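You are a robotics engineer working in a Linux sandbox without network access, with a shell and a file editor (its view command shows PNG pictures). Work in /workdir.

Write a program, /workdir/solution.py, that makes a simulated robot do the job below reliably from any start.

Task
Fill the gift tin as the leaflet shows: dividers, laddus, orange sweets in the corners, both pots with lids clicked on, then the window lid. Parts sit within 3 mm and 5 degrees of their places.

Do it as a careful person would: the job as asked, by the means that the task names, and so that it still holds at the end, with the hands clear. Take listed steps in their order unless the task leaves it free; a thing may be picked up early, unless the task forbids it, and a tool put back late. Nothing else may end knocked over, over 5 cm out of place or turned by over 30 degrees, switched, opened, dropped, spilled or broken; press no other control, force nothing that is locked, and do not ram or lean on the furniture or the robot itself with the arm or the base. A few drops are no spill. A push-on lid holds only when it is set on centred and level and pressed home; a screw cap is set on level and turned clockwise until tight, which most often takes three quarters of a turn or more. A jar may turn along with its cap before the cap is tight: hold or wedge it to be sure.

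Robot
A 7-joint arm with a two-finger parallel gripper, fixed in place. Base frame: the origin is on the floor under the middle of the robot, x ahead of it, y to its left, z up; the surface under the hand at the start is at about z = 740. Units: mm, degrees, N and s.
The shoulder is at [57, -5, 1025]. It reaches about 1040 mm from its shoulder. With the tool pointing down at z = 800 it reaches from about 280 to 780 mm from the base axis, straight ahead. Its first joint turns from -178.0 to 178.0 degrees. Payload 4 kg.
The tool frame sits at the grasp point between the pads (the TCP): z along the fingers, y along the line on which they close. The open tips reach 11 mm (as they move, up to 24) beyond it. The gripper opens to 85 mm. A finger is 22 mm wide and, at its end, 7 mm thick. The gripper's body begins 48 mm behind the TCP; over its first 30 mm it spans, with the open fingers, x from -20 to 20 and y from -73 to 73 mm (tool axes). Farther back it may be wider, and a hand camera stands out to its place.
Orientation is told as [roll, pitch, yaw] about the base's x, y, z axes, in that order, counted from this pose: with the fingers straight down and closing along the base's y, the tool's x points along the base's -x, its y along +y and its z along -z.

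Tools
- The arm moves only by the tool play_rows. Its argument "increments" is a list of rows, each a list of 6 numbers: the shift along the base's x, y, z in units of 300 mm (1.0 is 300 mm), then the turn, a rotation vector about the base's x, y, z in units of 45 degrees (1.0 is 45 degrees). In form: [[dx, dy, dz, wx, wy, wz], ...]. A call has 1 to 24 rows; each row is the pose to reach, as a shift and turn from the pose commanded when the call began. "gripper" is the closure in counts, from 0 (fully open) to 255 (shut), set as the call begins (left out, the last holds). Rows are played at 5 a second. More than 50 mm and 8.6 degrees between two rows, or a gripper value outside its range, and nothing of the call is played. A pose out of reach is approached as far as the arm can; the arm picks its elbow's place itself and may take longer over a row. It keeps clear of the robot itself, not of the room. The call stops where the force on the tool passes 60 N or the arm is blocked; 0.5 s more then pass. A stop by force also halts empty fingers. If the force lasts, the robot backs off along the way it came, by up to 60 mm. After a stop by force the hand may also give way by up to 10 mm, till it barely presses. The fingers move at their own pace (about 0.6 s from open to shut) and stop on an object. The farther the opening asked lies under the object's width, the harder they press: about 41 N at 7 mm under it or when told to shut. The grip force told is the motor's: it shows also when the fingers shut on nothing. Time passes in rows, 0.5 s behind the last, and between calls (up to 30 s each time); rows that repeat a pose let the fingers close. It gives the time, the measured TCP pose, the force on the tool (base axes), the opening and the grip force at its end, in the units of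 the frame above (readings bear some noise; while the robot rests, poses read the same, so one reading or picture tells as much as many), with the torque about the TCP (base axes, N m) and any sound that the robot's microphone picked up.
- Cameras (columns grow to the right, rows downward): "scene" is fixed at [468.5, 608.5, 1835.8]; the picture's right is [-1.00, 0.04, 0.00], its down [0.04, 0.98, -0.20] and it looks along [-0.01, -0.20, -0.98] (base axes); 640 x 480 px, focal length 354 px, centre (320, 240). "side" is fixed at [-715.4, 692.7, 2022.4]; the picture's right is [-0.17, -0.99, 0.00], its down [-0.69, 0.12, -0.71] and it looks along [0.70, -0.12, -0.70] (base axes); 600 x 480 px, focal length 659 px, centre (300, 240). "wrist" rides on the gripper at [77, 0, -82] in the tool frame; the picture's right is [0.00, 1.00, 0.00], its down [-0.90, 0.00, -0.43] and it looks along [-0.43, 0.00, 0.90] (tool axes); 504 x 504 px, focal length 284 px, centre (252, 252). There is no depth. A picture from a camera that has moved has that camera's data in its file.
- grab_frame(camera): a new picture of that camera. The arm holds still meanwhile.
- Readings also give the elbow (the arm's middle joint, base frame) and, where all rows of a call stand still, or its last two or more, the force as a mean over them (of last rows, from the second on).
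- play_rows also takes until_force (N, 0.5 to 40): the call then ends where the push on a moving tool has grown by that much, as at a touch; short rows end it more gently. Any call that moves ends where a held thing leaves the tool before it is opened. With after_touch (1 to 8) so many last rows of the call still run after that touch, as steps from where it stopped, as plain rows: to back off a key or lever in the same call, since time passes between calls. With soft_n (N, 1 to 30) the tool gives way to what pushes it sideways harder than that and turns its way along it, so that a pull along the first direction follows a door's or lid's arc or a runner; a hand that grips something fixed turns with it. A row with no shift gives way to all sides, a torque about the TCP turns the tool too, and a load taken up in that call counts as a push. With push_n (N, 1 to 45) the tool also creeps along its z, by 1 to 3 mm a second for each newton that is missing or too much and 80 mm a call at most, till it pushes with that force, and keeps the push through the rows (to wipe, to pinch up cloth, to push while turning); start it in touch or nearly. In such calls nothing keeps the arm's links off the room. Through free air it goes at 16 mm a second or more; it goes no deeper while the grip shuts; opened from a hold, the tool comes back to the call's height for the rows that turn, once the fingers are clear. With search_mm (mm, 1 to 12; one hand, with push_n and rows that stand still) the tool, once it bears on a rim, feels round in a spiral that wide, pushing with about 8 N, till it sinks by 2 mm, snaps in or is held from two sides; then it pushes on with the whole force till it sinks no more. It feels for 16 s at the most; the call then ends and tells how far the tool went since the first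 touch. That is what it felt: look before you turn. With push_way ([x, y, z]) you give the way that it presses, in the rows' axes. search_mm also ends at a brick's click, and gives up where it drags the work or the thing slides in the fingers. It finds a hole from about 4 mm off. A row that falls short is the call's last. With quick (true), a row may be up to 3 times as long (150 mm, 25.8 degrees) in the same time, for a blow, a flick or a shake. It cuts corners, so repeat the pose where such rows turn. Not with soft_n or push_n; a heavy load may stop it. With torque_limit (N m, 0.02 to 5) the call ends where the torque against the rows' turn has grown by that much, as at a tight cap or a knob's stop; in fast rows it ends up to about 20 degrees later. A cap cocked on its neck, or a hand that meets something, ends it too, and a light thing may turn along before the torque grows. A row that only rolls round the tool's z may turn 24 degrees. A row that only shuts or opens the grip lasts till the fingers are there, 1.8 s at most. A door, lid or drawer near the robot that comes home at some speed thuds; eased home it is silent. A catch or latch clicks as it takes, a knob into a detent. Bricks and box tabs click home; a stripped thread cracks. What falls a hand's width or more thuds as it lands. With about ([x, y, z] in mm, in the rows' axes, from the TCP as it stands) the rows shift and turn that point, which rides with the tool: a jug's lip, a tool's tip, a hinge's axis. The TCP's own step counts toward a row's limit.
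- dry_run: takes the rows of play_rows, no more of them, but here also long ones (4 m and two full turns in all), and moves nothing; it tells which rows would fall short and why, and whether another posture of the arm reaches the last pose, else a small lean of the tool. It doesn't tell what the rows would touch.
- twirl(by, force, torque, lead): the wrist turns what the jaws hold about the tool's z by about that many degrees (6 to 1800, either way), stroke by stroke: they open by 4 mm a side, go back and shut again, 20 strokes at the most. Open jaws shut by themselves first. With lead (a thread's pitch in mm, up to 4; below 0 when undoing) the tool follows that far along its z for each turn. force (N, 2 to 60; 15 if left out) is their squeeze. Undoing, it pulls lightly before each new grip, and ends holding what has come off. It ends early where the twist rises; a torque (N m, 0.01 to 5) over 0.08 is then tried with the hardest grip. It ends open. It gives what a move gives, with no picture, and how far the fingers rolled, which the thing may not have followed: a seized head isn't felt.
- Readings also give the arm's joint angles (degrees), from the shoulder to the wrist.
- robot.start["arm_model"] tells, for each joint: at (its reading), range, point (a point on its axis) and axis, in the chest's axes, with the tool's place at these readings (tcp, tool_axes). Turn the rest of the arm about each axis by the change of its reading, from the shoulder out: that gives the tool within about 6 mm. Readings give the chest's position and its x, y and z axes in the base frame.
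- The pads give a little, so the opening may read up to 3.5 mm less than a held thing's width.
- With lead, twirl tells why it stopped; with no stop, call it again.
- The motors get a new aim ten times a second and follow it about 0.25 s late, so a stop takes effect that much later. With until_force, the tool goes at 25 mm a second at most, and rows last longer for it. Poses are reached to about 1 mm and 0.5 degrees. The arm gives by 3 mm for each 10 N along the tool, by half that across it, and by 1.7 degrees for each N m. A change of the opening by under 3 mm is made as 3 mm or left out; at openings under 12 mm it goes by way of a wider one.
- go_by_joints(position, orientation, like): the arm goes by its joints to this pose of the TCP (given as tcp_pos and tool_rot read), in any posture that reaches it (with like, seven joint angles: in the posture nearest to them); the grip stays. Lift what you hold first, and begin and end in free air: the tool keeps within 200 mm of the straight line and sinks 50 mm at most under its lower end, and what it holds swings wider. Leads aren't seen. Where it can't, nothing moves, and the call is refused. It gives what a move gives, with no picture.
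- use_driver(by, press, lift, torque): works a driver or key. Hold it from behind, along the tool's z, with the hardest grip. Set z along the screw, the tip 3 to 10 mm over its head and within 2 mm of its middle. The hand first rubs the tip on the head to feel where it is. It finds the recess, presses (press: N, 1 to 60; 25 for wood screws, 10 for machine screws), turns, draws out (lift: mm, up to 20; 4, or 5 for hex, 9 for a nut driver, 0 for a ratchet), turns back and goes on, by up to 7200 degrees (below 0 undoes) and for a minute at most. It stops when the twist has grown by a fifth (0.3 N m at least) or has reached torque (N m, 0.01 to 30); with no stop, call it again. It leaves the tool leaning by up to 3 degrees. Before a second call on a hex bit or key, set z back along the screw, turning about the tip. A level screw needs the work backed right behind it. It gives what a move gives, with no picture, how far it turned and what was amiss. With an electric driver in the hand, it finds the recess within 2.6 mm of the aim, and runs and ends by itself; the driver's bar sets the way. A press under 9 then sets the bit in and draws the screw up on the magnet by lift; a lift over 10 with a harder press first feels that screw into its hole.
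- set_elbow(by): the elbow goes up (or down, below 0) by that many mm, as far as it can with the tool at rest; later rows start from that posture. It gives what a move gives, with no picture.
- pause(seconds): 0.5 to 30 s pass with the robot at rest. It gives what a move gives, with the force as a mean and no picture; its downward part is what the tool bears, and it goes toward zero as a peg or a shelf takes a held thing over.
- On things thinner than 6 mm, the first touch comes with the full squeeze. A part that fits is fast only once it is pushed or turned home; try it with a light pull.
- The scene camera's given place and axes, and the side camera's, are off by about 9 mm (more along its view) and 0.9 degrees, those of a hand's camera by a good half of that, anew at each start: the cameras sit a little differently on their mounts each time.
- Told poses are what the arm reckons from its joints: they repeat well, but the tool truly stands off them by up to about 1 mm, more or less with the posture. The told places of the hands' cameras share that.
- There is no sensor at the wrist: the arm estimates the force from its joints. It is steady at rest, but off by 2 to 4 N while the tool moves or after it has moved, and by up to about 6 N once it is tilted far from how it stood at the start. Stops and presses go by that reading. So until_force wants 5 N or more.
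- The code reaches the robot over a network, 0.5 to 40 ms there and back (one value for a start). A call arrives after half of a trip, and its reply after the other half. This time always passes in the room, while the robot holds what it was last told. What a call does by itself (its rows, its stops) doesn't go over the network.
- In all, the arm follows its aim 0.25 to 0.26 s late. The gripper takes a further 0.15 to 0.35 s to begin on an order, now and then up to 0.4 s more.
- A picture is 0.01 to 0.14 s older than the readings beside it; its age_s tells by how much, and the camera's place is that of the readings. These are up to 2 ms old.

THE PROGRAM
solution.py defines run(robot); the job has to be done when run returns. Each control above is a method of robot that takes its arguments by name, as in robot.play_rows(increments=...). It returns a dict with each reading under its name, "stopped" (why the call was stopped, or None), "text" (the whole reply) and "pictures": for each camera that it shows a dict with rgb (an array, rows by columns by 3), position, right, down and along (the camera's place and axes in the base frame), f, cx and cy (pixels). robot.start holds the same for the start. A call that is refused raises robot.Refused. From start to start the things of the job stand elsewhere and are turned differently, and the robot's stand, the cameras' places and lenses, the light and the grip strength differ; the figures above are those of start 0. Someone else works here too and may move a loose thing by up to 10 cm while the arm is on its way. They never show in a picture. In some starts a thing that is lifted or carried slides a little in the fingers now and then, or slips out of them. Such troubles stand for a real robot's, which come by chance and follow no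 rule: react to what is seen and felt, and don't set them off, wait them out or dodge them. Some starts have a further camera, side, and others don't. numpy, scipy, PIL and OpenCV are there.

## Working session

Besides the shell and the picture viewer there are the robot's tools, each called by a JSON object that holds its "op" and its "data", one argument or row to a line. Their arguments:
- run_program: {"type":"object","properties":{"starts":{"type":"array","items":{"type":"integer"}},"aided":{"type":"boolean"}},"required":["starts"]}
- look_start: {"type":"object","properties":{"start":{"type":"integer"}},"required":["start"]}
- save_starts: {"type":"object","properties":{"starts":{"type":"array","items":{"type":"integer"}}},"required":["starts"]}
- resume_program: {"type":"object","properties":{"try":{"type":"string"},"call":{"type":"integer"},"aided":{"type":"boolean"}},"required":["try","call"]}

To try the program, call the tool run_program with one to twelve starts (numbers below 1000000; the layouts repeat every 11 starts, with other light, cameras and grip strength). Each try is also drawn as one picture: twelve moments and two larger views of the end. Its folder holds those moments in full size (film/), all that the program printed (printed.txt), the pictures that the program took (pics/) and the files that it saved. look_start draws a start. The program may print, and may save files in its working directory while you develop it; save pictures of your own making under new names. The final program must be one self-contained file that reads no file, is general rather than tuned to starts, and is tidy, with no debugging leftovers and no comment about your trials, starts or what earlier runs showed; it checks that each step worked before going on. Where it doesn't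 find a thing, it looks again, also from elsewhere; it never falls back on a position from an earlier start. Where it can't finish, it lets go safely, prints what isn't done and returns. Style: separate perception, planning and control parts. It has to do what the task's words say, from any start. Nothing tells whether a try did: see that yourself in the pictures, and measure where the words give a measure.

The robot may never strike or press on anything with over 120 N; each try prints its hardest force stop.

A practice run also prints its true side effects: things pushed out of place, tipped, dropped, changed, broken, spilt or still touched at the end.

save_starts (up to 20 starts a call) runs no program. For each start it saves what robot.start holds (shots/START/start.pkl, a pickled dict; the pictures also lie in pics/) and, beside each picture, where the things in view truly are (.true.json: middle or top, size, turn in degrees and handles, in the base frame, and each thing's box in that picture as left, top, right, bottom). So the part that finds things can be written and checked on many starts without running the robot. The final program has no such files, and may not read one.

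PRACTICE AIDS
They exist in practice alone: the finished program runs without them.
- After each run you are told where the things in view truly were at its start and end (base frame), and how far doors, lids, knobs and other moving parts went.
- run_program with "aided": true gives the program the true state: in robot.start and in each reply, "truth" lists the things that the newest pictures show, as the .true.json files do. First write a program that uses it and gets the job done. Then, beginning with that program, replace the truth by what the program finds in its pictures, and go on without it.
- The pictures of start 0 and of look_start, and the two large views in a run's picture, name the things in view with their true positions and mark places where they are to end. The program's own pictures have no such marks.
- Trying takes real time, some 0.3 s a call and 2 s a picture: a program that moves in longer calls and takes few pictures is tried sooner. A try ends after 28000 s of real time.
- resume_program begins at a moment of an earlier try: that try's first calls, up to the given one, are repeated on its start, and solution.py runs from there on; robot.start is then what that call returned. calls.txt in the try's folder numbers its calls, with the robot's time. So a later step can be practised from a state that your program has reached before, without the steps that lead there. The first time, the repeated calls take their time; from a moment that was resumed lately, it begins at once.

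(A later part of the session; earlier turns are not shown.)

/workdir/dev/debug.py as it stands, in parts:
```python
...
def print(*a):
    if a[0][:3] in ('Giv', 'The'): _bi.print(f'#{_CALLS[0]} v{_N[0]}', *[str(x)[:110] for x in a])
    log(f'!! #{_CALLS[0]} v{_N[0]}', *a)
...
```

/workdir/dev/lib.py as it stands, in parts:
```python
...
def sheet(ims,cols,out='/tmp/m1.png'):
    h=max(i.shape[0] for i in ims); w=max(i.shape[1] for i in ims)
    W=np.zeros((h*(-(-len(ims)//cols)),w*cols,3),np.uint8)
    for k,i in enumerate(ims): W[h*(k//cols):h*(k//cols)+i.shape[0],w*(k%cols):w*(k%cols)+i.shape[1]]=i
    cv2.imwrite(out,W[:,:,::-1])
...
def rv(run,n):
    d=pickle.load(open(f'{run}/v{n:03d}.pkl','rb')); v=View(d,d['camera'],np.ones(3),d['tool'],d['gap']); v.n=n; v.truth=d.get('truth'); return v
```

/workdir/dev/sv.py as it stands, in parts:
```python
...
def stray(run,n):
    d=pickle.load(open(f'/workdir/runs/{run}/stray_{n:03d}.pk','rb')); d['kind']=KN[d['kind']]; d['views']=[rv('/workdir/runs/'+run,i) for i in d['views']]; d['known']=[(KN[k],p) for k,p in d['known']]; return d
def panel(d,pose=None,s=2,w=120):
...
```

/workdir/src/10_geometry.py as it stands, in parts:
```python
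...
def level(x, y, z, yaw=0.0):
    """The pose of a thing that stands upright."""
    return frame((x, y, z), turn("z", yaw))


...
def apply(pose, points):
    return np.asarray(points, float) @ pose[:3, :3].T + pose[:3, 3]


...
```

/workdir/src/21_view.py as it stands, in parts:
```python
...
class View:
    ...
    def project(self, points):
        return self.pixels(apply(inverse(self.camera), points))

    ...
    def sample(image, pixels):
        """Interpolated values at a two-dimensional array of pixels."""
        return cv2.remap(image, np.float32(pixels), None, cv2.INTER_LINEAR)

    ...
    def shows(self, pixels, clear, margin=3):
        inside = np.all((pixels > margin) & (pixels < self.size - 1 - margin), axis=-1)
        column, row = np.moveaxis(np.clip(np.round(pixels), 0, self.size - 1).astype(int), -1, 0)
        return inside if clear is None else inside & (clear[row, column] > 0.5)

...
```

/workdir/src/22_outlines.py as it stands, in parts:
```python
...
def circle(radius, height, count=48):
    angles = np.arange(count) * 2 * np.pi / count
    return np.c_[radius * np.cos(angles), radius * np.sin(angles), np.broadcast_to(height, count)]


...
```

```bash
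cd /workdir; for f in build.sh debug.py drop.py sum.sh lg.sh resume.py sub.py s4.py sv.py s3.py ov.py; do echo "## $f"; cat dev/$f; done; ls; ls runs 2>/dev/null | tail -30
```

```text
## build.sh
#!/bin/bash
# build.sh [extra files...]: solution.py = src/* + extras
cd /workdir
python - "$@" <<'P'
import glob,sys
parts=[open(f).read().rstrip('\n') for f in sorted(glob.glob('src/*.py'))+sys.argv[1:]]
text=parts[0]+'\n\n'+'\n\n\n'.join(parts[1:])+'\n'
open('solution.py','w').write(text); compile(text,'solution.py','exec')
P
## debug.py
# ---- practice-only tracing ----
import pickle as _pk, os as _os, time as _time, builtins as _bi
np.set_printoptions(precision=2, suppress=True, linewidth=200)
_TRUTH = [None]; _N = [0]; _CALLS = [0]; _LAST = [None]
_LOG = open('log.txt', 'w')
def log(*a): _bi.print(*a, file=_LOG, flush=True)
def print(*a):
    if a[0][:3] in ('Giv', 'The'): _bi.print(f'#{_CALLS[0]} v{_N[0]}', *[str(x)[:110] for x in a])
    log(f'!! #{_CALLS[0]} v{_N[0]}', *a)
def _f(v, d=1): return '[' + ' '.join(f'{x + 0:.{d}f}' for x in np.round(v, d)) + ']'
_play0 = Arm._play
def _play(self, poses, **o):
    _play0(self, poses, **o)
    extra = [l for l in _LAST[0]['text'].split('\n') if l.split(':')[0] not in ('time','tcp_pos','tool_rot','contact_force','torque','finger_gap','gripper_force','joint angles','elbow','chest position','chest axes','mean force',"joints allow a turn about the tool's z of")]
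    log(f'   #{_CALLS[0]} n={len(poses)}', *[f'{k[:5]}={v}' for k, v in o.items() if k != 'push_way'], f'z={self.pose[2,3]:.1f} e' + _f(offset(poses[-1], self.pose)), 'F' + _f(self.force, 0), f'gap {self.gap}/{self.asked_gap:.0f} g{_LAST[0]["gripper_force"]:.0f}', 'q' + _f(self.joints, 0), (self.stopped or '').replace('the force on the tool changed by as much as was asked', 'touch').split(';')[0], *[e for e in extra if e != self.stopped])
Arm._play = _play
class _Rob:
    def __init__(s, r): s.r = r; s.start = r.start; s.Refused = r.Refused
    def __getattr__(s, n):
        f = getattr(s.r, n)
        def g(**k):
            _CALLS[0] += 1; o = f(**k)
            if 'tcp_pos' in o: _LAST[0] = o
            if n == 'grab_frame': _TRUTH[0] = o.get('truth')
            if n == 'pause' and 'heard' in o['text']: log('   pause', o['text'].split('heard')[1])
            return o
        return g
_wrist0, _fixed0 = Eyes.wrist, Eyes.fixed
def _keep(v, name):
    _N[0] += 1; v.n = _N[0]; log(f'   picture {v.n} {name} call#{_CALLS[0]} by', *[f.name for f in __import__('traceback').extract_stack()[-5:-2]])
    _pk.dump(dict(rgb=np.uint8(np.clip(v.rgb, 0, 255)), f=v.focal, cx=v.centre[0]+.5, cy=v.centre[1]+.5, camera=v.camera, tool=v.tool, gap=v.gap, truth=_TRUTH[0]), open(f'v{v.n:03d}.pkl', 'wb'))
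    return v
Eyes.wrist = lambda s: _keep(_wrist0(s), 'wrist')
Eyes.fixed = lambda s, name='scene': _keep(_fixed0(s, name), name)
_refine0 = refine
_OVER = {}; _QUIET = [0]; _FIT = [None]
def refine(outline, views, rough, spread, *a, **k):
    pose, fit = _refine0(outline, views, rough, spread, *a, **k)
    kind = next((q for q in (TIN, RACK, *PLACES) if q.outline is outline), None); name = kind.name if kind else 'rim'
    v = views[-1]
    col = colour_share(v, kind.colour, apply(pose, SWATCHES[kind])) if kind in SWATCHES else 0
    log(f'   {"." if _QUIET[0] else ""}fit {name} v{v.n} x' + _f(fit.x), f'{fit.hits}/{fit.visible} c{col:.2f} at', _f(pose[:3, 3]), f'{yaw_of(pose):.1f}')
    _OVER.setdefault(v.n, []).append((sightings_of(outline, [v], pose)[0].edges(np.zeros(6))[2], rough, pose, name, _QUIET[0], fit.hits, fit.visible, col))
    return pose, fit
_find_round0 = find_round
def find_round(*a):
    _QUIET[0] = 1
    try: return _find_round0(*a)
    finally: _QUIET[0] = 0
def _trace(cls, name, before=None, after=None):
    f0 = getattr(cls, name)
    def f(s, *a, **k):
        if before: before(s, *a)
        r = f0(s, *a, **k)
        if after: after(s, r, *a)
        return r
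    setattr(cls, name, f)
_trace(Packer, 'fill_place', lambda s, k: log('=====', k.name, s.open_places(k)[0], f't={_LAST[0]["time"]:.0f}'))
_trace(Packer, 'take', lambda s, part, t: log(f'  take {part.kind.name} cost {t.cost:.1f} at', _f(middle_of(part.kind, part.pose)), f'tilt {tilt_of(part.pose):.0f} lean {lean_of(t.tool):.0f} roll {roll_of(t.tool):.0f} twist {s.bench.reach.twist(t.tool):.0f} rise {t.rise:.1f} gap {t.handling.approach:.0f} spin {t.spin} stretch {s.bench.reach.stretch(t.tool):.0f} in hand', _f(middle_of(part.kind, inverse(t.tool) @ part.pose))))
_trace(Packer, 'set_down', lambda s, rest: log('  set_down', _f(rest[:3, 3]), f'tilt {tilt_of(rest):.0f} lean {lean_of(s.goal_for(rest)):.0f} twist {s.bench.reach.twist(s.goal_for(rest)):.0f}'))
_trace(Packer, 'rescue', lambda s, part, n: log('  rescue', part.kind.name, part.put_off))
_trace(Bench, 'search', lambda s, k, t: log('  search', k.name, _f(t[:3, 3], 0)))
_ms0 = measure_stray
def measure_stray(kind, views, rough, known, table):
    r = _ms0(kind, views, rough, known, table); _pk.dump(dict(kind=kind.name, views=[v.n for v in views], rough=rough, known=[(k.name, p) for k, p in known], result=r), open(f'stray_{views[0].n:03d}.pk', 'wb'))
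    if r is None: log(f'  examine {kind.name} v{views[0].n} at', _f(rough[:3, 3], 0), 'none'); return r
    m = middle_of(kind, r[0]); log(f'  examine {kind.name} v{views[0].n}', _f(m), f'tilt {tilt_of(r[0]):.0f} x {bearing_of(r[0][:3, 0]):.0f} up {bearing_of(r[0][:3, 2]):.0f} tumbled {r[1]} TRUTH', _truth_near(m))
    for v in views: _OVER.setdefault(v.n, []).append((v.project(apply(r[0], hull_of(kind)[::2])),))
    return r
for _n in ('seat', 'lower', 'cap'):
    _trace(Packer, _n, None, lambda s, r, place, _n=_n: log(f'  {_n} {r}', _f(offset(s.goal_for(place), s.arm.pose))))
_trace(Bench, 'survey', None, lambda s, r: (log('mount', _f(s.eyes.mount_error, 2), 'tin', _f(s.tin[:3, 3]), f'{yaw_of(s.tin):.1f}'), [log('  part', p.kind.name, _f(p.pose[:3, 3]), f'{yaw_of(p.pose):.0f}') for p in s.parts]))
_trace(Bench, 'forget', lambda s, p: log('  forget', p.kind.name, _f(p.pose[:3, 3])))
def _truth_near(p):
    ts = [t for t in (_TRUTH[0] or []) if 'centre' in t]
    if not ts: return ''
    t = min(ts, key=lambda t: np.linalg.norm(np.array(t['centre']) - p))
    return f"{t['name']} {t['centre']} d{_f(np.array(t['centre']) - p)} yaw {t.get('yaw')} tilt {t.get('tilt')}"
def _held_truth(s, view):
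    e = view.tool @ s.held; log('   TRUTH held', _truth_near(apply(e, [0, 0, {WINDOW_LID: 27}.get(s.part.kind, s.part.kind.height / 2)])))
_trace(Packer, 'measure_held', _held_truth)
def _placed_truth(s, part, number, view, *tol):
    e = s.place_pose(part.kind, number); log('   TRUTH placed', _truth_near(apply(e, [0, 0, {WINDOW_LID: 27}.get(part.kind, part.kind.height / 2)])))
_trace(Packer, 'sits', _placed_truth, lambda s, r, part, number, *a: log(f'  sits {r} {part.kind.name} {number}', _f(offset(s.place_pose(part.kind, number), part.pose))))
_trace(Packer, 'centre', lambda s, part, place: log('  centre', part.kind.name))
def _save(s, k):
    b = s.bench; names = lambda k: k.name
    _pk.dump(dict(parts=[(p.kind.name, p.pose, p.place, p.clicked, p.tumbled, p.put_off) for p in b.parts], missed=b.missed_at, fixtures={k.name: v for k, v in b.fixtures.items()}, table=b.table, tray_yaw=b.tray_yaw, mount=b.eyes.mount_error, aim=b.arm.aim, gap=b.arm.asked_gap), open(f'state_{_CALLS[0]}.pk', 'wb'))
_trace(Packer, 'fill_place', _save)
_run0 = run
def run(robot):
    try: _run0(_Rob(robot))
    finally: _pk.dump(_OVER, open('over.pk', 'wb'))
## drop.py
# practice overlay: drops parts on purpose at random moments of the carry
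import random as _rnd
_CHANCE = {LONG_DIVIDER: .4, SHORT_DIVIDER: .4, POT: 0, POT_LID: 0, LADDU: .35, ORANGE: .35, WINDOW_LID: .6}
_ARMED = [None]; _R = [None]
_take1 = Packer.take
def _take(s, part, grip):
    _take1(s, part, grip)
    if _R[0] is None: _R[0] = _rnd.Random(int(s.bench.tin[0, 3] * 1000))
    fresh = not getattr(s, '_dropped', False); s._dropped = False
    if _R[0].random() < _CHANCE[part.kind] * (1 if fresh else .15): _ARMED[0] = [_R[0].randint(3, 24), s]
Packer.take = _take
_play1 = Arm._play
def _play2(self, poses, **o):
    a = _ARMED[0]
    if a is None or a[1].held is None: _ARMED[0] = None; return _play1(self, poses, **o)
    if not o and len(poses) < a[0]: a[0] -= len(poses); return _play1(self, poses)
    _ARMED[0] = None; a[1]._dropped = True
    if not o: _play1(self, poses[:a[0]])
    self.asked_gap = a[1].grip.handling.width + 16
    _play1(self, [self.aim] * 3)
    log('  DROP', a[1].part.kind.name, _f(self.pose[:3, 3], 0)); raise Mishap('test drop')
Arm._play = _play2
## sum.sh
#!/bin/bash
# sum.sh run : the recovery events of a run
W=${W:-190} /workdir/dev/lg.sh $1 'DROP|examine|take.*(tilt [1-9]|gap [234]0|gap 32)|set_down|!!|sits False|(seat|lower|cap) False' | grep -v '^--\|test drop' | sed 's/ TRUTH [a-z ]*\[[^]]*\]/ TRUTH/; s/ tumbled True/ T/; s/ tumbled False/ U/; s/ stretch.*//; s/; the commanded.*//; s/orange sweet/orange/; s/ divider//; s/ spin [0-9.]*//; s/ yaw [-0-9.]*//; s/\([0-9][0-9][0-9]\)\.[0-9]/\1/g; s/^ *//'
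## lg.sh
#!/bin/bash
# lg.sh run pattern [before] [after]
grep -v '\.fit' /workdir/runs/$1/log.txt | grep -v '   picture' | sed 's/ q\[[^]]*\]//; s/ at \[.*\] -\?[0-9.]*$//; s/; the commanded pose is now the measured one//; s/ 0\.0 0\.0 0\.0\]/]/' | cut -c1-${W:-150} | grep -E -B${3:-0} -A${4:-0} -- "$2"
## resume.py
# practice overlay: go on from a saved bench state (RESUME = path of a state file)
def _restore(robot, path):
    st = _pk.load(open(path, 'rb')); kinds = {k.name: k for k in (TIN, RACK, LEAFLET, *PLACES)}
    first = _pk.load(open('/workdir/shots/0/start.pkl', 'rb'))
    robot.start = {**first, **robot.start, 'pictures': {'scene': 0}, 'stopped': None}; _LAST[0] = robot.start
    b = Bench(robot); b.table, b.tray_yaw, b.eyes.mount_error = st['table'], st['tray_yaw'], st['mount']
    b.fixtures = {kinds[k]: v for k, v in st['fixtures'].items()}; b.arm.aim, b.arm.asked_gap = st['aim'], st['gap']
    b.parts = [Part(kinds[p[0]], *p[1:]) for p in st['parts']]; b.missed_at = st.get('missed', [])
    return b
## sub.py
def sub(f,a,b,n=1):
    import glob
    f=glob.glob(f'/workdir/src/{f}*')[0] if f[0].isdigit() else f
    t=open(f).read(); assert t.count(a)>=1,(f,a); assert n==0 or t.count(a)==n,(f,a,t.count(a)); open(f,'w').write(t.replace(a,b))
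## s4.py
# re-run measure_stray on all saved stray cases and compare with the truth
exec(open('/workdir/dev/sv.py').read())
from multiprocessing import Pool
TN={LADDU:'laddu',ORANGE:'kesari',POT:'nut powder pot',POT_LID:'lid',LONG_DIVIDER:'long',SHORT_DIVIDER:'short',WINDOW_LID:'lid'}
def one(f):
    run,n=f.split('/')[-2],int(f[-6:-3]); d=stray(run,n); k=d['kind']
    r=measure_stray(k,d['views'],d['rough'],d['known'],740.6); m=middle_of(k,r[0] if r else d['rough'])
    ts=[t for t in d['views'][1].truth or [] if 'centre' in t and TN[k] in t['name']]
    t=min(ts,key=lambda t:np.linalg.norm(t['centre']-m)) if ts else None
    s=f'{run} {n:3d} {k.name[:6]:6} '+('none' if r is None else f'tilt {tilt_of(r[0]):3.0f} {"T" if r[1] else "U"}')
    bad=t is None
    if t: e=m-t['centre']; s+=f' | true tilt {t.get("tilt",0):3.0f} err {e.round(1)} z {t["centre"][2]}'; bad=(np.linalg.norm(e)<35) if r is None else (np.abs(e).max()>3.5 or abs(tilt_of(r[0])-t.get('tilt',0))>12 or (r[1] and t.get('tilt',0)<3))
    return s,bad
if __name__=='__main__':
    fs=sorted(f for p in sys.argv[1].split(',') for f in glob.glob(f'/workdir/runs/{p}*/stray_*.pk'))
    cv2.setNumThreads(1)
    with Pool(2) as P: R=P.map(one,fs)
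    for s,bad in R:
        if bad or 'all' in sys.argv: print(s,'  <<<' if bad else '')
    print(len(R),'cases',sum(b for _,b in R),'flagged')
## sv.py
# sv.py run n n ... : stray views with masks
exec(open('/workdir/dev/cases.py').read())
KN={k.name:k for k in (TIN,RACK,LEAFLET,*PLACES)}
def stray(run,n):
    d=pickle.load(open(f'/workdir/runs/{run}/stray_{n:03d}.pk','rb')); d['kind']=KN[d['kind']]; d['views']=[rv('/workdir/runs/'+run,i) for i in d['views']]; d['known']=[(KN[k],p) for k,p in d['known']]; return d
def panel(d,pose=None,s=2,w=120):
    kind=d['kind']; pose=pose if pose is not None else d['result'][0] if d['result'] else d['rough']; ims=[]
    for v in d['views']:
        pts=[]
        for sk in SKINS[kind]:
            P=apply(pose,sk.points); n=sk.normals@pose[:3,:3].T; pts.append(v.project(P[((v.camera[:3,3]-P)*n).sum(1)>0]))
        c=(v.project(middle_of(kind,pose)),w,w); ims.append(draw(v,pts,cols=((255,0,255),(0,255,255)),s=s,rad=9,crop=c))
        keep=v.rgb; m=np.zeros_like(keep)
        for i,sk in enumerate(SKINS[kind]): m[...,i]=v.mask(sk.colour)*255
        v.rgb=m*.7+keep*.3; ims.append(draw(v,[],s=s,crop=c)); v.rgb=keep
    return ims
if len(sys.argv)>2 and sys.argv[0].endswith('sv.py'):
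    ims=[]
    for n in sys.argv[2:]:
        d=stray(sys.argv[1],int(n)); ims+=panel(d) if d['kind'].is_round else panel(d,s=.5,w=500)
    sheet(ims,6)
## s3.py
exec(open('/workdir/dev/cases.py').read())
import time
KN={k.name:k for k in (TIN,RACK,LEAFLET,*PLACES)}
def bench_of(path):
    st=pickle.load(open('/workdir/runs/'+path,'rb')); b=Bench.__new__(Bench)
    b.reach=Reach(pickle.load(open('/workdir/shots/0/start.pkl','rb'))); b.table=st['table']; b.fixtures={KN[k]:v for k,v in st['fixtures'].items()}
    b.parts=[Part(KN[p[0]],*p[1:]) for p in st['parts']]; b.arm=b.eyes=None; b.missed_at=[]; return b
def show(b,g):
    if g is None: print('None'); return
    print(f'cost {g.cost:.1f} lean {lean_of(g.tool):.0f} roll {roll_of(g.tool):.0f} twist {b.reach.twist(g.tool):.0f} rise {g.rise:.1f} gap {g.handling.approach} spin {g.spin} stretch {b.reach.stretch(g.tool):.0f}',g.tool[:3,3])
if __name__=='__main__' and len(sys.argv)>1:
  for run,path,kind,at in (('014_start22','013_start22/state_90.pk',SHORT_DIVIDER,(702,213)),('015_start24','013_start24/state_448.pk',ORANGE,(608,-127)),('016_start24','013_start24/state_468.pk',ORANGE,(579,-276))):
    b=bench_of(path); p=Packer(b); V=[rv('runs/'+run,n) for n in range(1,5)]
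    r=spot_strays(kind,V[0],np.array(at),180,b.table,b.known())[0]
    pose,tum=measure_stray(kind,V[1:],r,b.known()); part=Part(kind,pose,tumbled=tum); b.parts.append(part); print(run,middle_of(kind,pose),tum)
    t=time.time()
    if kind in DIVIDERS:
        show(b,p.plan(part,0,face_grips(kind,pose))); g=plan_lift(b.reach,edge_grips(kind,pose),p.around(pose,part)); show(b,g)
        g=g or edge_grips(kind,pose)[0]
        rest=p.corner_rest(part,0,g); print(rest); show(b,p.plan(part,0,face_grips(kind,rest)))
    else:
        around=[replace(o,half=(o.half[0]-4,)*2) if o.is_round else o for o in p.around(pose,part)]
        g=plan_lift(b.reach,round_grips(kind,pose),around); show(b,g); print(time.time()-t)
        R=table_rests(b.reach,kind,g,b.table); print(len(R),R[0][:3,3],tilt_of(R[0]),lean_of(g.tool_at(R[0])))
    print(time.time()-t)
## ov.py
# ov.py run cols scale n n ... [crop=x,y,w,h]
exec(open('/workdir/dev/lib.py').read())
a=sys.argv; run=sorted(glob.glob(f'/workdir/runs/*{a[1]}'))[-1]; O=pickle.load(open(run+'/over.pk','rb')) if os.path.exists(run+'/over.pk') else {}
crop=[tuple(map(int,k[5:].split(','))) for k in a if k.startswith('crop=')]; raw='raw' in a
ns=[]
for k in a[4:]:
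    if k[0].isdigit(): p=list(map(int,k.split('-'))); ns+=range(p[0],p[-1]+1)
ims=[]
for n in ns:
    im=draw(rv(run,n),[] if raw else [o[0] for o in O.get(n,[])],s=float(a[3]),rad=12,crop=(crop[0][:2],*crop[0][2:]) if crop else None).copy(); cv2.putText(im,str(n),(4,20),0,.7,(255,255,255),2); ims.append(im)
sheet(ims,int(a[2]))
dev
pics
runs
shots
show.py
solution.py
src
start0
005_start8
006_start3
007_start3
007_start6
008_start3
009_start3
009_start4
010_start3
010_start4
011_start6
012_start22
012_start23
012_start24
012_start27
012_start29
012_start30
013_start22
013_start23
013_start24
014_start22
015_start24
016_start24
017_start22
018_start24
019_start22
020_start33
020_start34
020_start35
021_start33
022_start33
```

```bash
cd /workdir; cat dev/lib.py dev/cases.py | head -80; dev/build.sh; time OMP_NUM_THREADS=1 python dev/s4.py 017,018,019,020 all
```

```text
import pickle,glob,sys,os; sys.path.insert(0,"/workdir/dev")
for _f in sorted(glob.glob('/workdir/src/*.py')):
    exec(compile(open(_f).read(),_f,'exec'))
np.set_printoptions(precision=2,suppress=True,linewidth=200)
def draw(view,pts,cols=((255,0,0),(0,0,255),(255,0,255),(0,255,255),(255,255,0),(0,255,0)),s=2,crop=None,gamma=0.8,rad=16):
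    im=cv2.resize(np.uint8(255*np.clip(view.rgb/255,0,1)**gamma),None,fx=s,fy=s,interpolation=cv2.INTER_CUBIC)
    for i,P in enumerate(pts):
        for p in P:
            if np.abs(p).max()<2000: cv2.circle(im,tuple(np.round(((p+.5)*s-.5)*16).astype(int)),rad,cols[i%len(cols)],-1,cv2.LINE_AA,4)
    if crop is not None:
        (x,y),w,h=crop; x=int(np.clip(x-w/2,0,view.size[0]-w)*s); y=int(np.clip(y-h/2,0,view.size[1]-h)*s); im=im[y:y+int(h*s),x:x+int(w*s)]
    return im
def sheet(ims,cols,out='/tmp/m1.png'):
    h=max(i.shape[0] for i in ims); w=max(i.shape[1] for i in ims)
    W=np.zeros((h*(-(-len(ims)//cols)),w*cols,3),np.uint8)
    for k,i in enumerate(ims): W[h*(k//cols):h*(k//cols)+i.shape[0],w*(k%cols):w*(k%cols)+i.shape[1]]=i
    cv2.imwrite(out,W[:,:,::-1])
def rawview(f,X):
    d=pickle.load(open(f,'rb')); C=np.c_[d['right'],d['down'],d['along']]
    T=frame(d['p'],Rotation.from_matrix(C@CAMERA_MOUNT[:3,:3].T).as_matrix())
    g=colour_gains(d['rgb']); v=View(d,T@CAMERA_MOUNT@nudge(X),np.ones(3) if g is None else g,T,d['gap']); v.truth=d.get('truth'); return v
_J=pickle.load(open('/workdir/dev/joint.pk','rb')); JX={s:z[:6] for s,z in zip(_J[0],_J[4])}; JT={s:z[6:10] for s,z in zip(_J[0],_J[4])}
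def jv(s,n): return rawview(f'/workdir/runs/005_start{s}/{n}.pkl',JX[s])
def tri(obs):
    A=np.zeros((3,3));b=np.zeros(3)
    for v,uv in obs:
        d=unit(v.camera[:3,:3]@np.r_[(np.array(uv)-v.centre)/v.focal,1]); M=np.eye(3)-np.outer(d,d); A+=M; b+=M@v.camera[:3,3]
    p=np.linalg.solve(A,b); return p,[float(np.linalg.norm(v.project(p)-uv).round(1)) for v,uv in obs]
JX[4]=np.array([4.09,3.57,-0.54,0.36,0.1,-0.37])
def v4(n): return rawview(f'/workdir/runs/004_start4/{n}.pkl',JX[4])
def startview(s,cam='scene'):
    o=pickle.load(open(f'/workdir/shots/{s}/start.pkl','rb')); p=o['pictures'].get(cam)
    if p is None: return None
    return View(p,frame(p['position'],np.c_[p['right'],p['down'],p['along']]),colour_gains(p['rgb']))
def rv(run,n):
    d=pickle.load(open(f'{run}/v{n:03d}.pkl','rb')); v=View(d,d['camera'],np.ones(3),d['tool'],d['gap']); v.n=n; v.truth=d.get('truth'); return v
exec(open('/workdir/dev/lib.py').read())
import re
NAMES={'rava laddu':LADDU,'kesari sweet':ORANGE,'nut powder pot':POT}
def run_tin(run):
    m=re.search(r'tin \[(\S+) (\S+) (\S+)\] (\S+)',open(run+'/log.txt').read()); return level(*map(float,m.groups()))
def views(pattern,by=None):
    for run in sorted(glob.glob(f'/workdir/runs/{pattern}')):
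        tin=run_tin(run)
        for m in re.finditer(r'picture (\d+) wrist call#\d+ by (.*)',open(run+'/log.txt').read()):
            if int(m[1])>4 and (by is None or re.search(by,m[2])):
                v=rv(run,int(m[1])); v.run=run; v.by=m[2]; yield v,tin
017_start22   2 short  tilt  87 T | true tilt  90 err [-0.3 -0.4 -0.2] z 760.0 
017_start22   6 short  tilt   0 U | true tilt   0 err [0.5 0.3 0.1] z 762.0 
017_start22  10 short  tilt   0 U | true tilt   0 err [ 0.1  0.8 -0.3] z 762.0 
017_start22  14 short  tilt   0 U | true tilt   0 err [ 0.2  0.8 -0.1] z 762.0 
017_start22  18 short  tilt   0 U | true tilt   0 err [ 0.2  0.7 -0.4] z 762.0 
018_start24   2 orange tilt  74 T | true tilt  76 err [-1.3  0.   2.3] z 769.0 
018_start24   6 orange tilt   0 U | true tilt   0 err [ 0.6 -0.1 -0.2] z 759.0 
018_start24  10 orange tilt   0 U | true tilt   0 err [-0.2 -0.4 -0.3] z 759.0 
018_start24  14 orange tilt  81 T | true tilt  76 err [-0.1  0.4  1.8] z 759.0 
018_start24  18 orange tilt   0 U | true tilt   0 err [ 0.4  0.1 -0.5] z 759.0 
018_start24  23 orange tilt   0 U | true tilt   0 err [ 0.7 -0.1 -0. ] z 759.0 
018_start24  27 orange tilt   0 U | true tilt   0 err [0.  0.4 0.1] z 759.0 
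018_start24  31 orange tilt   0 U | true tilt   0 err [-0.3  0.3  0.8] z 758.0 
018_start24  35 orange tilt   0 U | true tilt   0 err [0.6 0.3 0.3] z 759.0 
018_start24  39 orange tilt   0 U | true tilt   0 err [ 0.1 -0.2  0.2] z 759.0 
019_start22   2 short  tilt  87 T | true tilt  90 err [-0.2 -0.2 -0.5] z 760.0 
019_start22  12 short  tilt  88 T | true tilt  90 err [ 0.1 -0.3  0.1] z 760.0 
019_start22  15 short  tilt  83 T | true tilt  90 err [-0.2 -0.3  0.8] z 774.0 
020_start33  16 long d tilt  88 T | true tilt  90 err [0.  0.7 4. ] z 741.0   <<<
020_start33  19 long d tilt  92 T | true tilt  90 err [0.4 0.2 1.8] z 774.0 
020_start33  26 long d tilt  92 T | true tilt  90 err [0.5 0.5 1. ] z 774.0 
020_start33  31 long d tilt  91 T | true tilt  90 err [0.4 0.4 1.3] z 774.0 
020_start33  35 long d tilt  93 T | true tilt  90 err [0.3 0.9 1. ] z 774.0 
020_start33  39 long d tilt  89 T | true tilt  90 err [-0.6  0.4  0.9] z 774.0 
020_start33  43 long d tilt  92 T | true tilt  90 err [0.1 0.1 1.1] z 774.0 
020_start33  47 long d tilt  90 T | true tilt  90 err [0.5 0.4 1.4] z 774.0 
020_start33  51 long d tilt  89 T | true tilt  90 err [-0.2 -0.1  1.3] z 774.0 
020_start33  55 long d tilt  91 T | true tilt  90 err [-0.3 -0.1  0.7] z 774.0 
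020_start33  59 long d tilt  92 T | true tilt  90 err [-0.2  0.1  1. ] z 774.0 
020_start33  63 long d tilt  90 T | true tilt  90 err [0.1 0.6 1. ] z 774.0 
020_start33  67 long d tilt  90 T | true tilt  90 err [0.1 0.1 1.1] z 774.0 
020_start33  71 long d tilt  91 T | true tilt  90 err [-0.3  0.1  0.9] z 774.0 
020_start33  75 laddu  none | true tilt   0 err [86.5 60.5 -2.1] z 762.0 
020_start33  78 long d tilt  95 T | true tilt  90 err [-0.2  0.6  0.7] z 774.0 
020_start33  82 long d tilt  91 T | true tilt  90 err [-0.4  0.6  0.8] z 774.0 
020_start34  40 laddu  tilt   0 U | true tilt   0 err [-0.5  0.4  2. ] z 762.0 
020_start34  45 laddu  tilt   0 U | true tilt   0 err [-0.3  0.5  1.6] z 762.0 
020_start34  56 laddu  tilt  29 T | true tilt  27 err [-0.2 -0.1  2.2] z 763.0 
020_start34  60 laddu  tilt   0 U | true tilt   0 err [0.2 0.4 0.8] z 759.0 
020_start34  65 laddu  tilt   0 U | true tilt   0 err [-0.  -0.1  0.8] z 759.0 
020_start34  73 laddu  tilt  20 T | true tilt   0 err [ 9.9  6.9 67.4] z 762.0   <<<
020_start34  83 laddu  tilt   6 T | true tilt   0 err [13.6  4.3 64.3] z 762.0   <<<
020_start34  88 laddu  tilt   0 T | true tilt   0 err [12.7  4.6 63.7] z 762.0   <<<
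020_start34  93 laddu  tilt   2 T | true tilt   0 err [10.4  4.8 62.2] z 762.0   <<<
020_start34  98 laddu  tilt   4 T | true tilt   0 err [10.7  4.9 63.6] z 762.0   <<<
020_start34 103 laddu  tilt   2 T | true tilt   0 err [11.   5.1 64.3] z 762.0   <<<
020_start34 108 laddu  tilt   3 T | true tilt   0 err [11.8  3.9 62.3] z 762.0   <<<
020_start34 113 laddu  tilt   1 T | true tilt   0 err [12.2  4.4 63.9] z 762.0   <<<
020_start34 118 laddu  tilt   3 T | true tilt   0 err [15.8  3.7 62.2] z 762.0   <<<
020_start34 123 laddu  tilt   3 T | true tilt   0 err [13.   4.9 63.3] z 762.0   <<<
020_start34 128 laddu  tilt   1 T | true tilt   0 err [15.4  3.8 61.3] z 762.0   <<<
020_start35  19 long d none | true tilt   7 err [0.8 4.  3.3] z 772.0   <<<
020_start35  22 long d tilt 101 T | true tilt   7 err [ -0.9 193.3 -20.5] z 772.0   <<<
020_start35  26 orange tilt   0 U | true tilt   0 err [0.  1.5 0.3] z 762.0 
020_start35  29 long d tilt  88 T | true tilt   7 err [116.  274.5 -20.1] z 772.0   <<<
020_start35  33 long d tilt  95 T | true tilt   7 err [112.  272.5 -21.4] z 772.0   <<<
020_start35  37 long d tilt  93 T | true tilt   7 err [108.7 273.1 -21.4] z 772.0   <<<
020_start35  41 long d tilt  94 T | true tilt   7 err [109.4 279.  -20.2] z 772.0   <<<
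020_start35  45 long d tilt   7 T | true tilt   7 err [ 0.4 -1.9  0.5] z 772.0 
020_start35  52 long d none | true tilt   7 err [1.4 2.7 6.7] z 772.0   <<<
020_start35  55 long d tilt   7 T | true tilt   7 err [ 0.4 -0.5  1.1] z 772.0 
020_start35  60 long d tilt 100 T | true tilt  94 err [ 0.6  1.7 -0.1] z 767.0 
020_start35  63 long d tilt  92 T | true tilt  90 err [0.6 2.3 0.4] z 774.0 
020_start35  73 short  tilt   0 U | true tilt   0 err [ 0.4  1.2 -1.1] z 770.0 
020_start35  81 short  tilt   2 T | true tilt   2 err [0.4 2.3 1.3] z 781.0   <<<
020_start35  88 short  tilt   0 U | true tilt   0 err [0.8 1.5 0. ] z 750.0 
020_start35 111 laddu  tilt   4 T | true tilt   0 err [-0.9 -1.5 49.1] z 762.0   <<<
020_start35 116 laddu  tilt   8 T | true tilt   0 err [ 4.7  6.2 41. ] z 762.0   <<<
020_start35 121 laddu  tilt   6 T | true tilt   0 err [ 3.4  5.3 37. ] z 762.0   <<<
020_start35 126 laddu  tilt   6 T | true tilt   0 err [ 3.2  4.  41.9] z 762.0   <<<
020_start35 131 laddu  tilt   1 T | true tilt   0 err [-0.  -1.3 48.9] z 762.0   <<<
020_start35 136 laddu  tilt   9 T | true tilt   0 err [ 3.   3.9 40.8] z 762.0   <<<
020_start35 141 laddu  tilt   3 T | true tilt   0 err [ 0.  -1.4 49.3] z 762.0   <<<
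020_start35 146 laddu  tilt  11 T | true tilt   0 err [ 2.7  4.3 40.8] z 762.0   <<<
020_start35 151 laddu  tilt  12 T | true tilt   0 err [ 3.3  5.3 42.1] z 762.0   <<<
020_start35 156 laddu  tilt  14 T | true tilt   0 err [-4.3 -2.7 52.9] z 762.0   <<<
020_start35 161 laddu  tilt   8 T | true tilt   0 err [-2.3 -2.8 51.8] z 762.0   <<<
020_start35 166 laddu  tilt   2 T | true tilt   0 err [-0.4 -1.2 50. ] z 762.0   <<<
020_start35 171 laddu  tilt  10 T | true tilt   0 err [-0.9 -1.6 49.3] z 762.0   <<<
020_start35 176 laddu  tilt   6 T | true tilt   0 err [ 4.5  4.  40.3] z 762.0   <<<
020_start35 181 laddu  tilt   8 T | true tilt   0 err [-1.5 -3.3 51.1] z 762.0   <<<
020_start35 186 laddu  tilt  17 T | true tilt   0 err [-4.5 -3.9 55.9] z 762.0   <<<
020_start35 191 laddu  tilt  10 T | true tilt   0 err [-3.5 -3.9 55. ] z 762.0   <<<
020_start35 196 laddu  tilt   8 T | true tilt   0 err [ 4.6  4.5 42.2] z 762.0   <<<
020_start35 201 laddu  tilt  15 T | true tilt   0 err [-3.3 -3.5 52.8] z 762.0   <<<
020_start35 206 laddu  tilt  16 T | true tilt   0 err [-3.6 -3.3 54.6] z 762.0   <<<
020_start35 209 laddu  none | true tilt   0 err [42.2 64.   9.7] z 762.0 
87 cases 40 flagged
real	0m58.694s
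user	1m51.085s
sys	0m4.522s
```

```bash
cd /workdir; cat > /tmp/a.py <<'E'
exec(open('/workdir/dev/sv.py').read())
ims=[]
for r,n in (('020_start34',73),('020_start35',111),('020_start34',56)):
    d=stray(r,n); ims+=panel(d,d['rough'],s=1.4,w=220)
for r,n in (('020_start35',19),('020_start35',29)):
    d=stray(r,n); ims+=panel(d,s=.61,w=504)
sheet(ims,6)
E
python /tmp/a.py
```

```text
(no output)
```

View /tmp/m1.png

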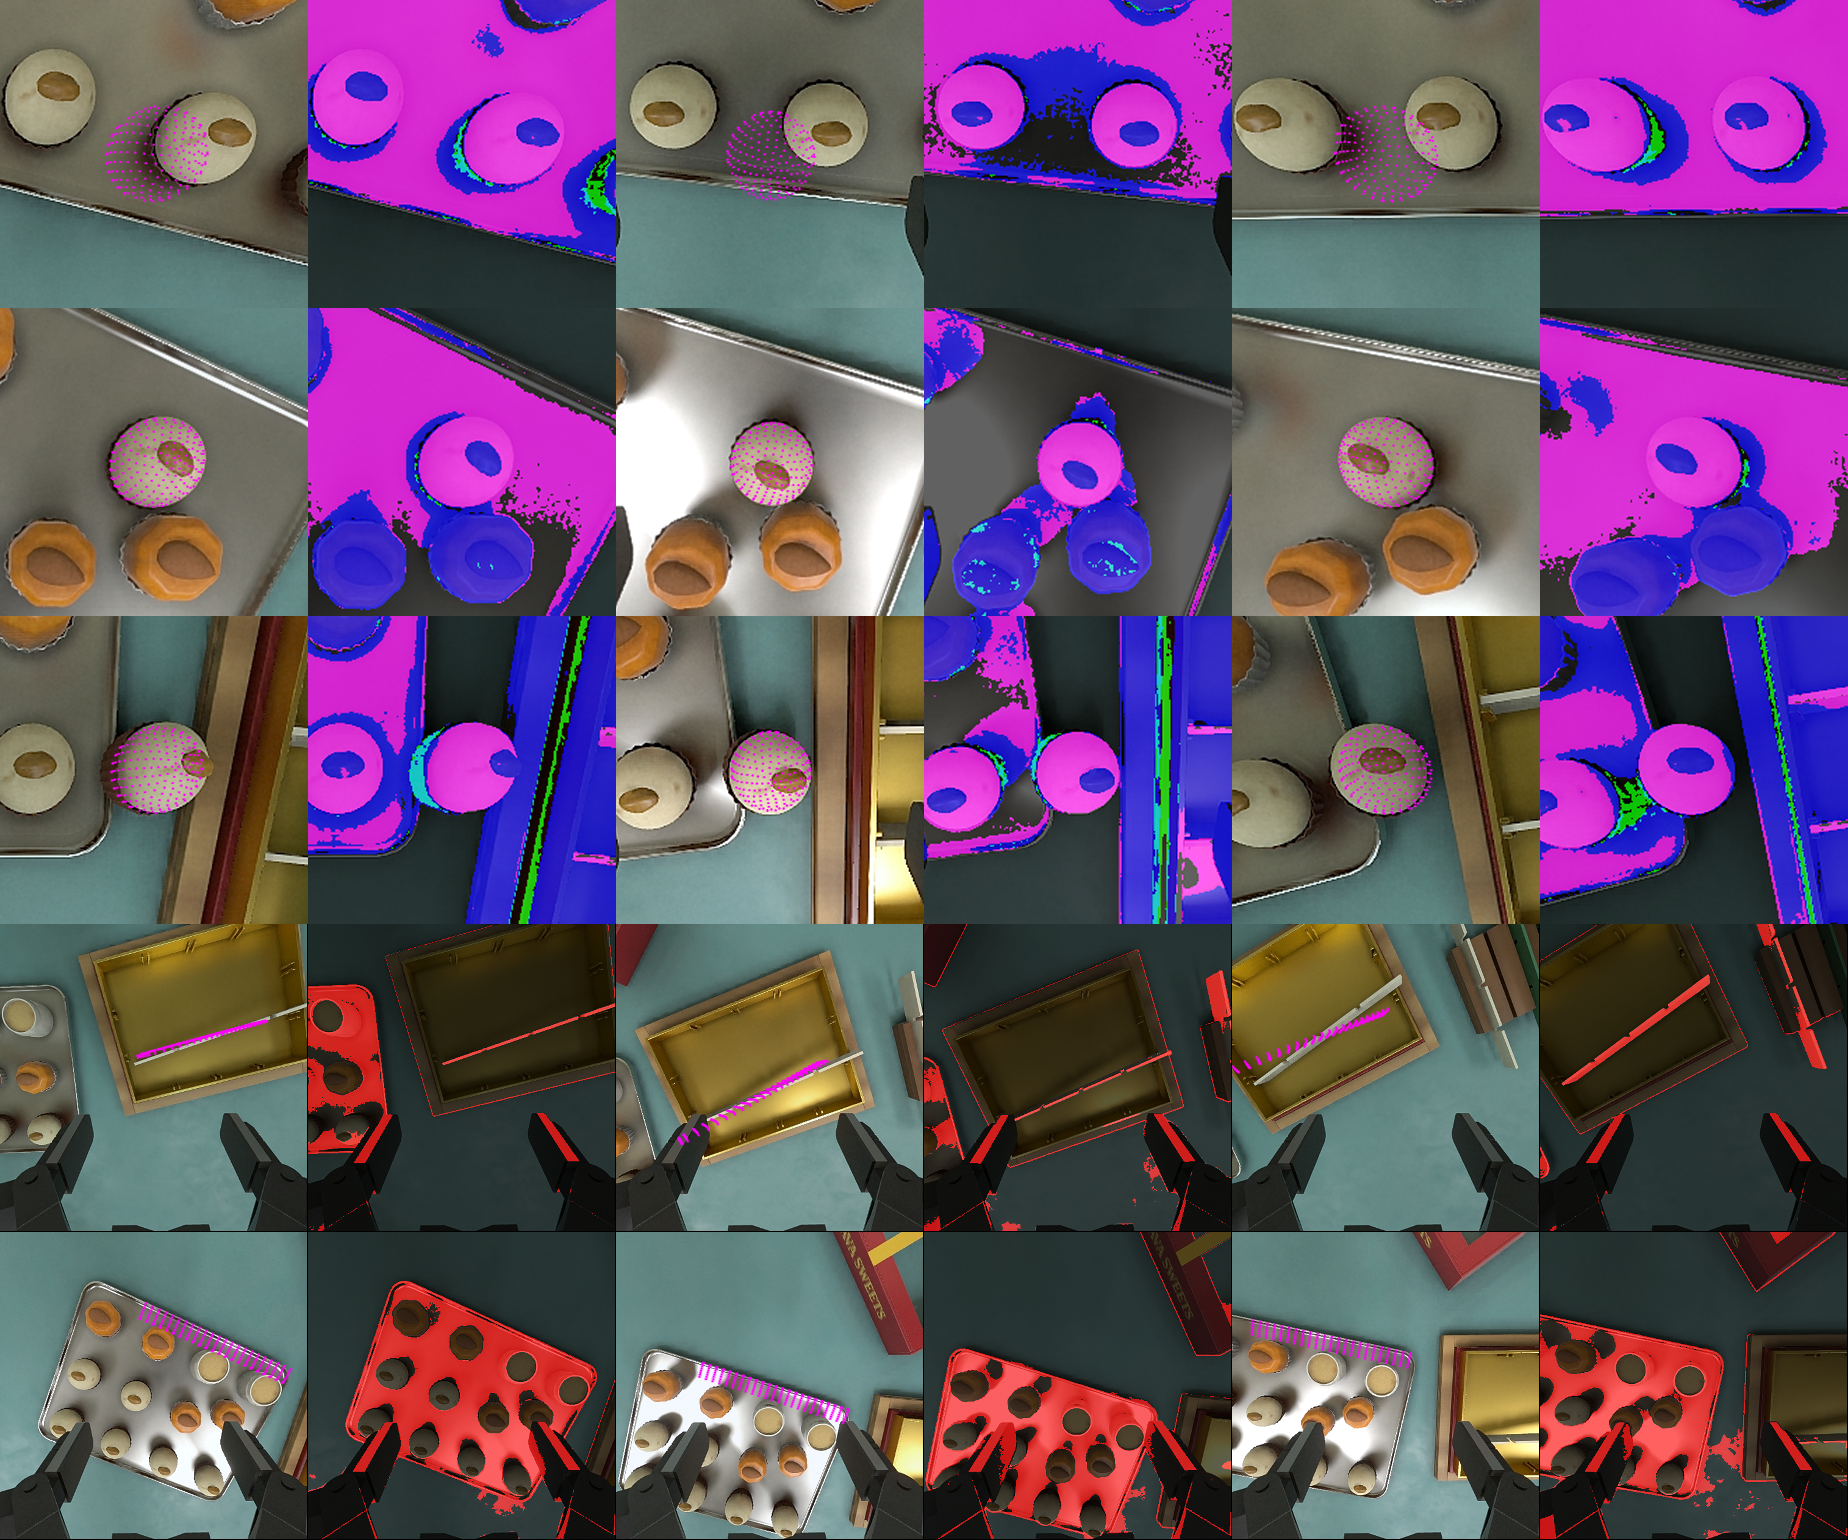

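```bash
cd /workdir; cat > /tmp/a.py <<'E'
exec(open('/workdir/dev/cases.py').read())
rows=[]
for run in sorted(glob.glob('/workdir/runs/01[23]_*')+glob.glob('/workdir/runs/020_*')):
    L=[];T=[];D=[]
    for f in sorted(glob.glob(run+'/v*.pkl'))[:110]:
        v=rv(run,int(f[-7:-4]))
        if v.tool is None or not v.truth: continue
        hsv=np.dstack(v.hsv)
        for t in v.truth:
            if t['name'].startswith('rava') and abs(t['centre'][2]-762)<1.1:
                p=level(*t['centre'][:2],744)
                if np.linalg.norm(v.camera[:2,3]-p[:2,3])>0.8*(v.camera[2,3]-760): continue
                for pts,out in ((circle(14,29),L),(circle(31,0),T)):
                    px=v.project(apply(p,pts)); px=px[v.shows(px,v.clear)]
                    if len(px)>30: out.append(np.median(v.sample(hsv,px[None])[0],0))
    if L:
        L=np.array(L);T=np.array(T)
        print(run[-11:],len(L),'laddu h',np.percentile(L[:,0],[2,50,98]).round(),'s',np.percentile(L[:,1],[2,50,98]),'v',np.percentile(L[:,2],[2,50,98]),'| tray s',np.percentile(T[:,1],[2,50,90,98]),'v',np.percentile(T[:,2],[2,50,98]))
E
python /tmp/a.py
```

```text
012_start22 21 laddu h [43. 53. 57.] s [0.25 0.27 0.32] v [0.53 0.57 0.67] | tray s [0.02 0.1  0.15 0.16] v [0.28 0.45 0.7 ]
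012_start23 18 laddu h [41. 49. 59.] s [0.25 0.28 0.31] v [0.51 0.55 0.67] | tray s [0.04 0.14 0.18 0.19] v [0.27 0.39 0.76]
012_start24 17 laddu h [46. 49. 59.] s [0.24 0.27 0.3 ] v [0.52 0.59 0.66] | tray s [0.04 0.08 0.12 0.13] v [0.31 0.52 0.87]
012_start27 20 laddu h [45. 51. 58.] s [0.23 0.27 0.29] v [0.53 0.59 0.68] | tray s [0.03 0.11 0.18 0.19] v [0.28 0.45 0.91]
012_start29 27 laddu h [44. 49. 59.] s [0.23 0.26 0.3 ] v [0.51 0.6  0.68] | tray s [0.03 0.1  0.13 0.14] v [0.28 0.49 0.89]
012_start30 20 laddu h [42. 51. 60.] s [0.22 0.27 0.32] v [0.53 0.62 0.76] | tray s [0.03 0.1  0.15 0.18] v [0.29 0.46 0.97]
013_start22 12 laddu h [44. 45. 47.] s [0.24 0.28 0.32] v [0.58 0.66 0.7 ] | tray s [0.02 0.09 0.11 0.11] v [0.42 0.51 0.79]
013_start23 29 laddu h [42. 44. 60.] s [0.25 0.29 0.32] v [0.51 0.64 0.7 ] | tray s [0.05 0.11 0.14 0.19] v [0.29 0.51 0.75]
013_start24 15 laddu h [47. 51. 60.] s [0.25 0.27 0.3 ] v [0.51 0.59 0.65] | tray s [0.05 0.08 0.11 0.13] v [0.28 0.5  0.81]
020_start33 19 laddu h [43. 49. 55.] s [0.26 0.28 0.32] v [0.52 0.58 0.71] | tray s [0.04 0.1  0.17 0.19] v [0.28 0.48 0.83]
020_start34 133 laddu h [43. 51. 58.] s [0.25 0.28 0.32] v [0.49 0.57 0.68] | tray s [0.03 0.15 0.22 0.31] v [0.26 0.32 0.87]
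020_start35 88 laddu h [42. 46. 56.] s [0.25 0.29 0.33] v [0.49 0.59 0.69] | tray s [0.03 0.1  0.16 0.2 ] v [0.28 0.47 0.97]
```

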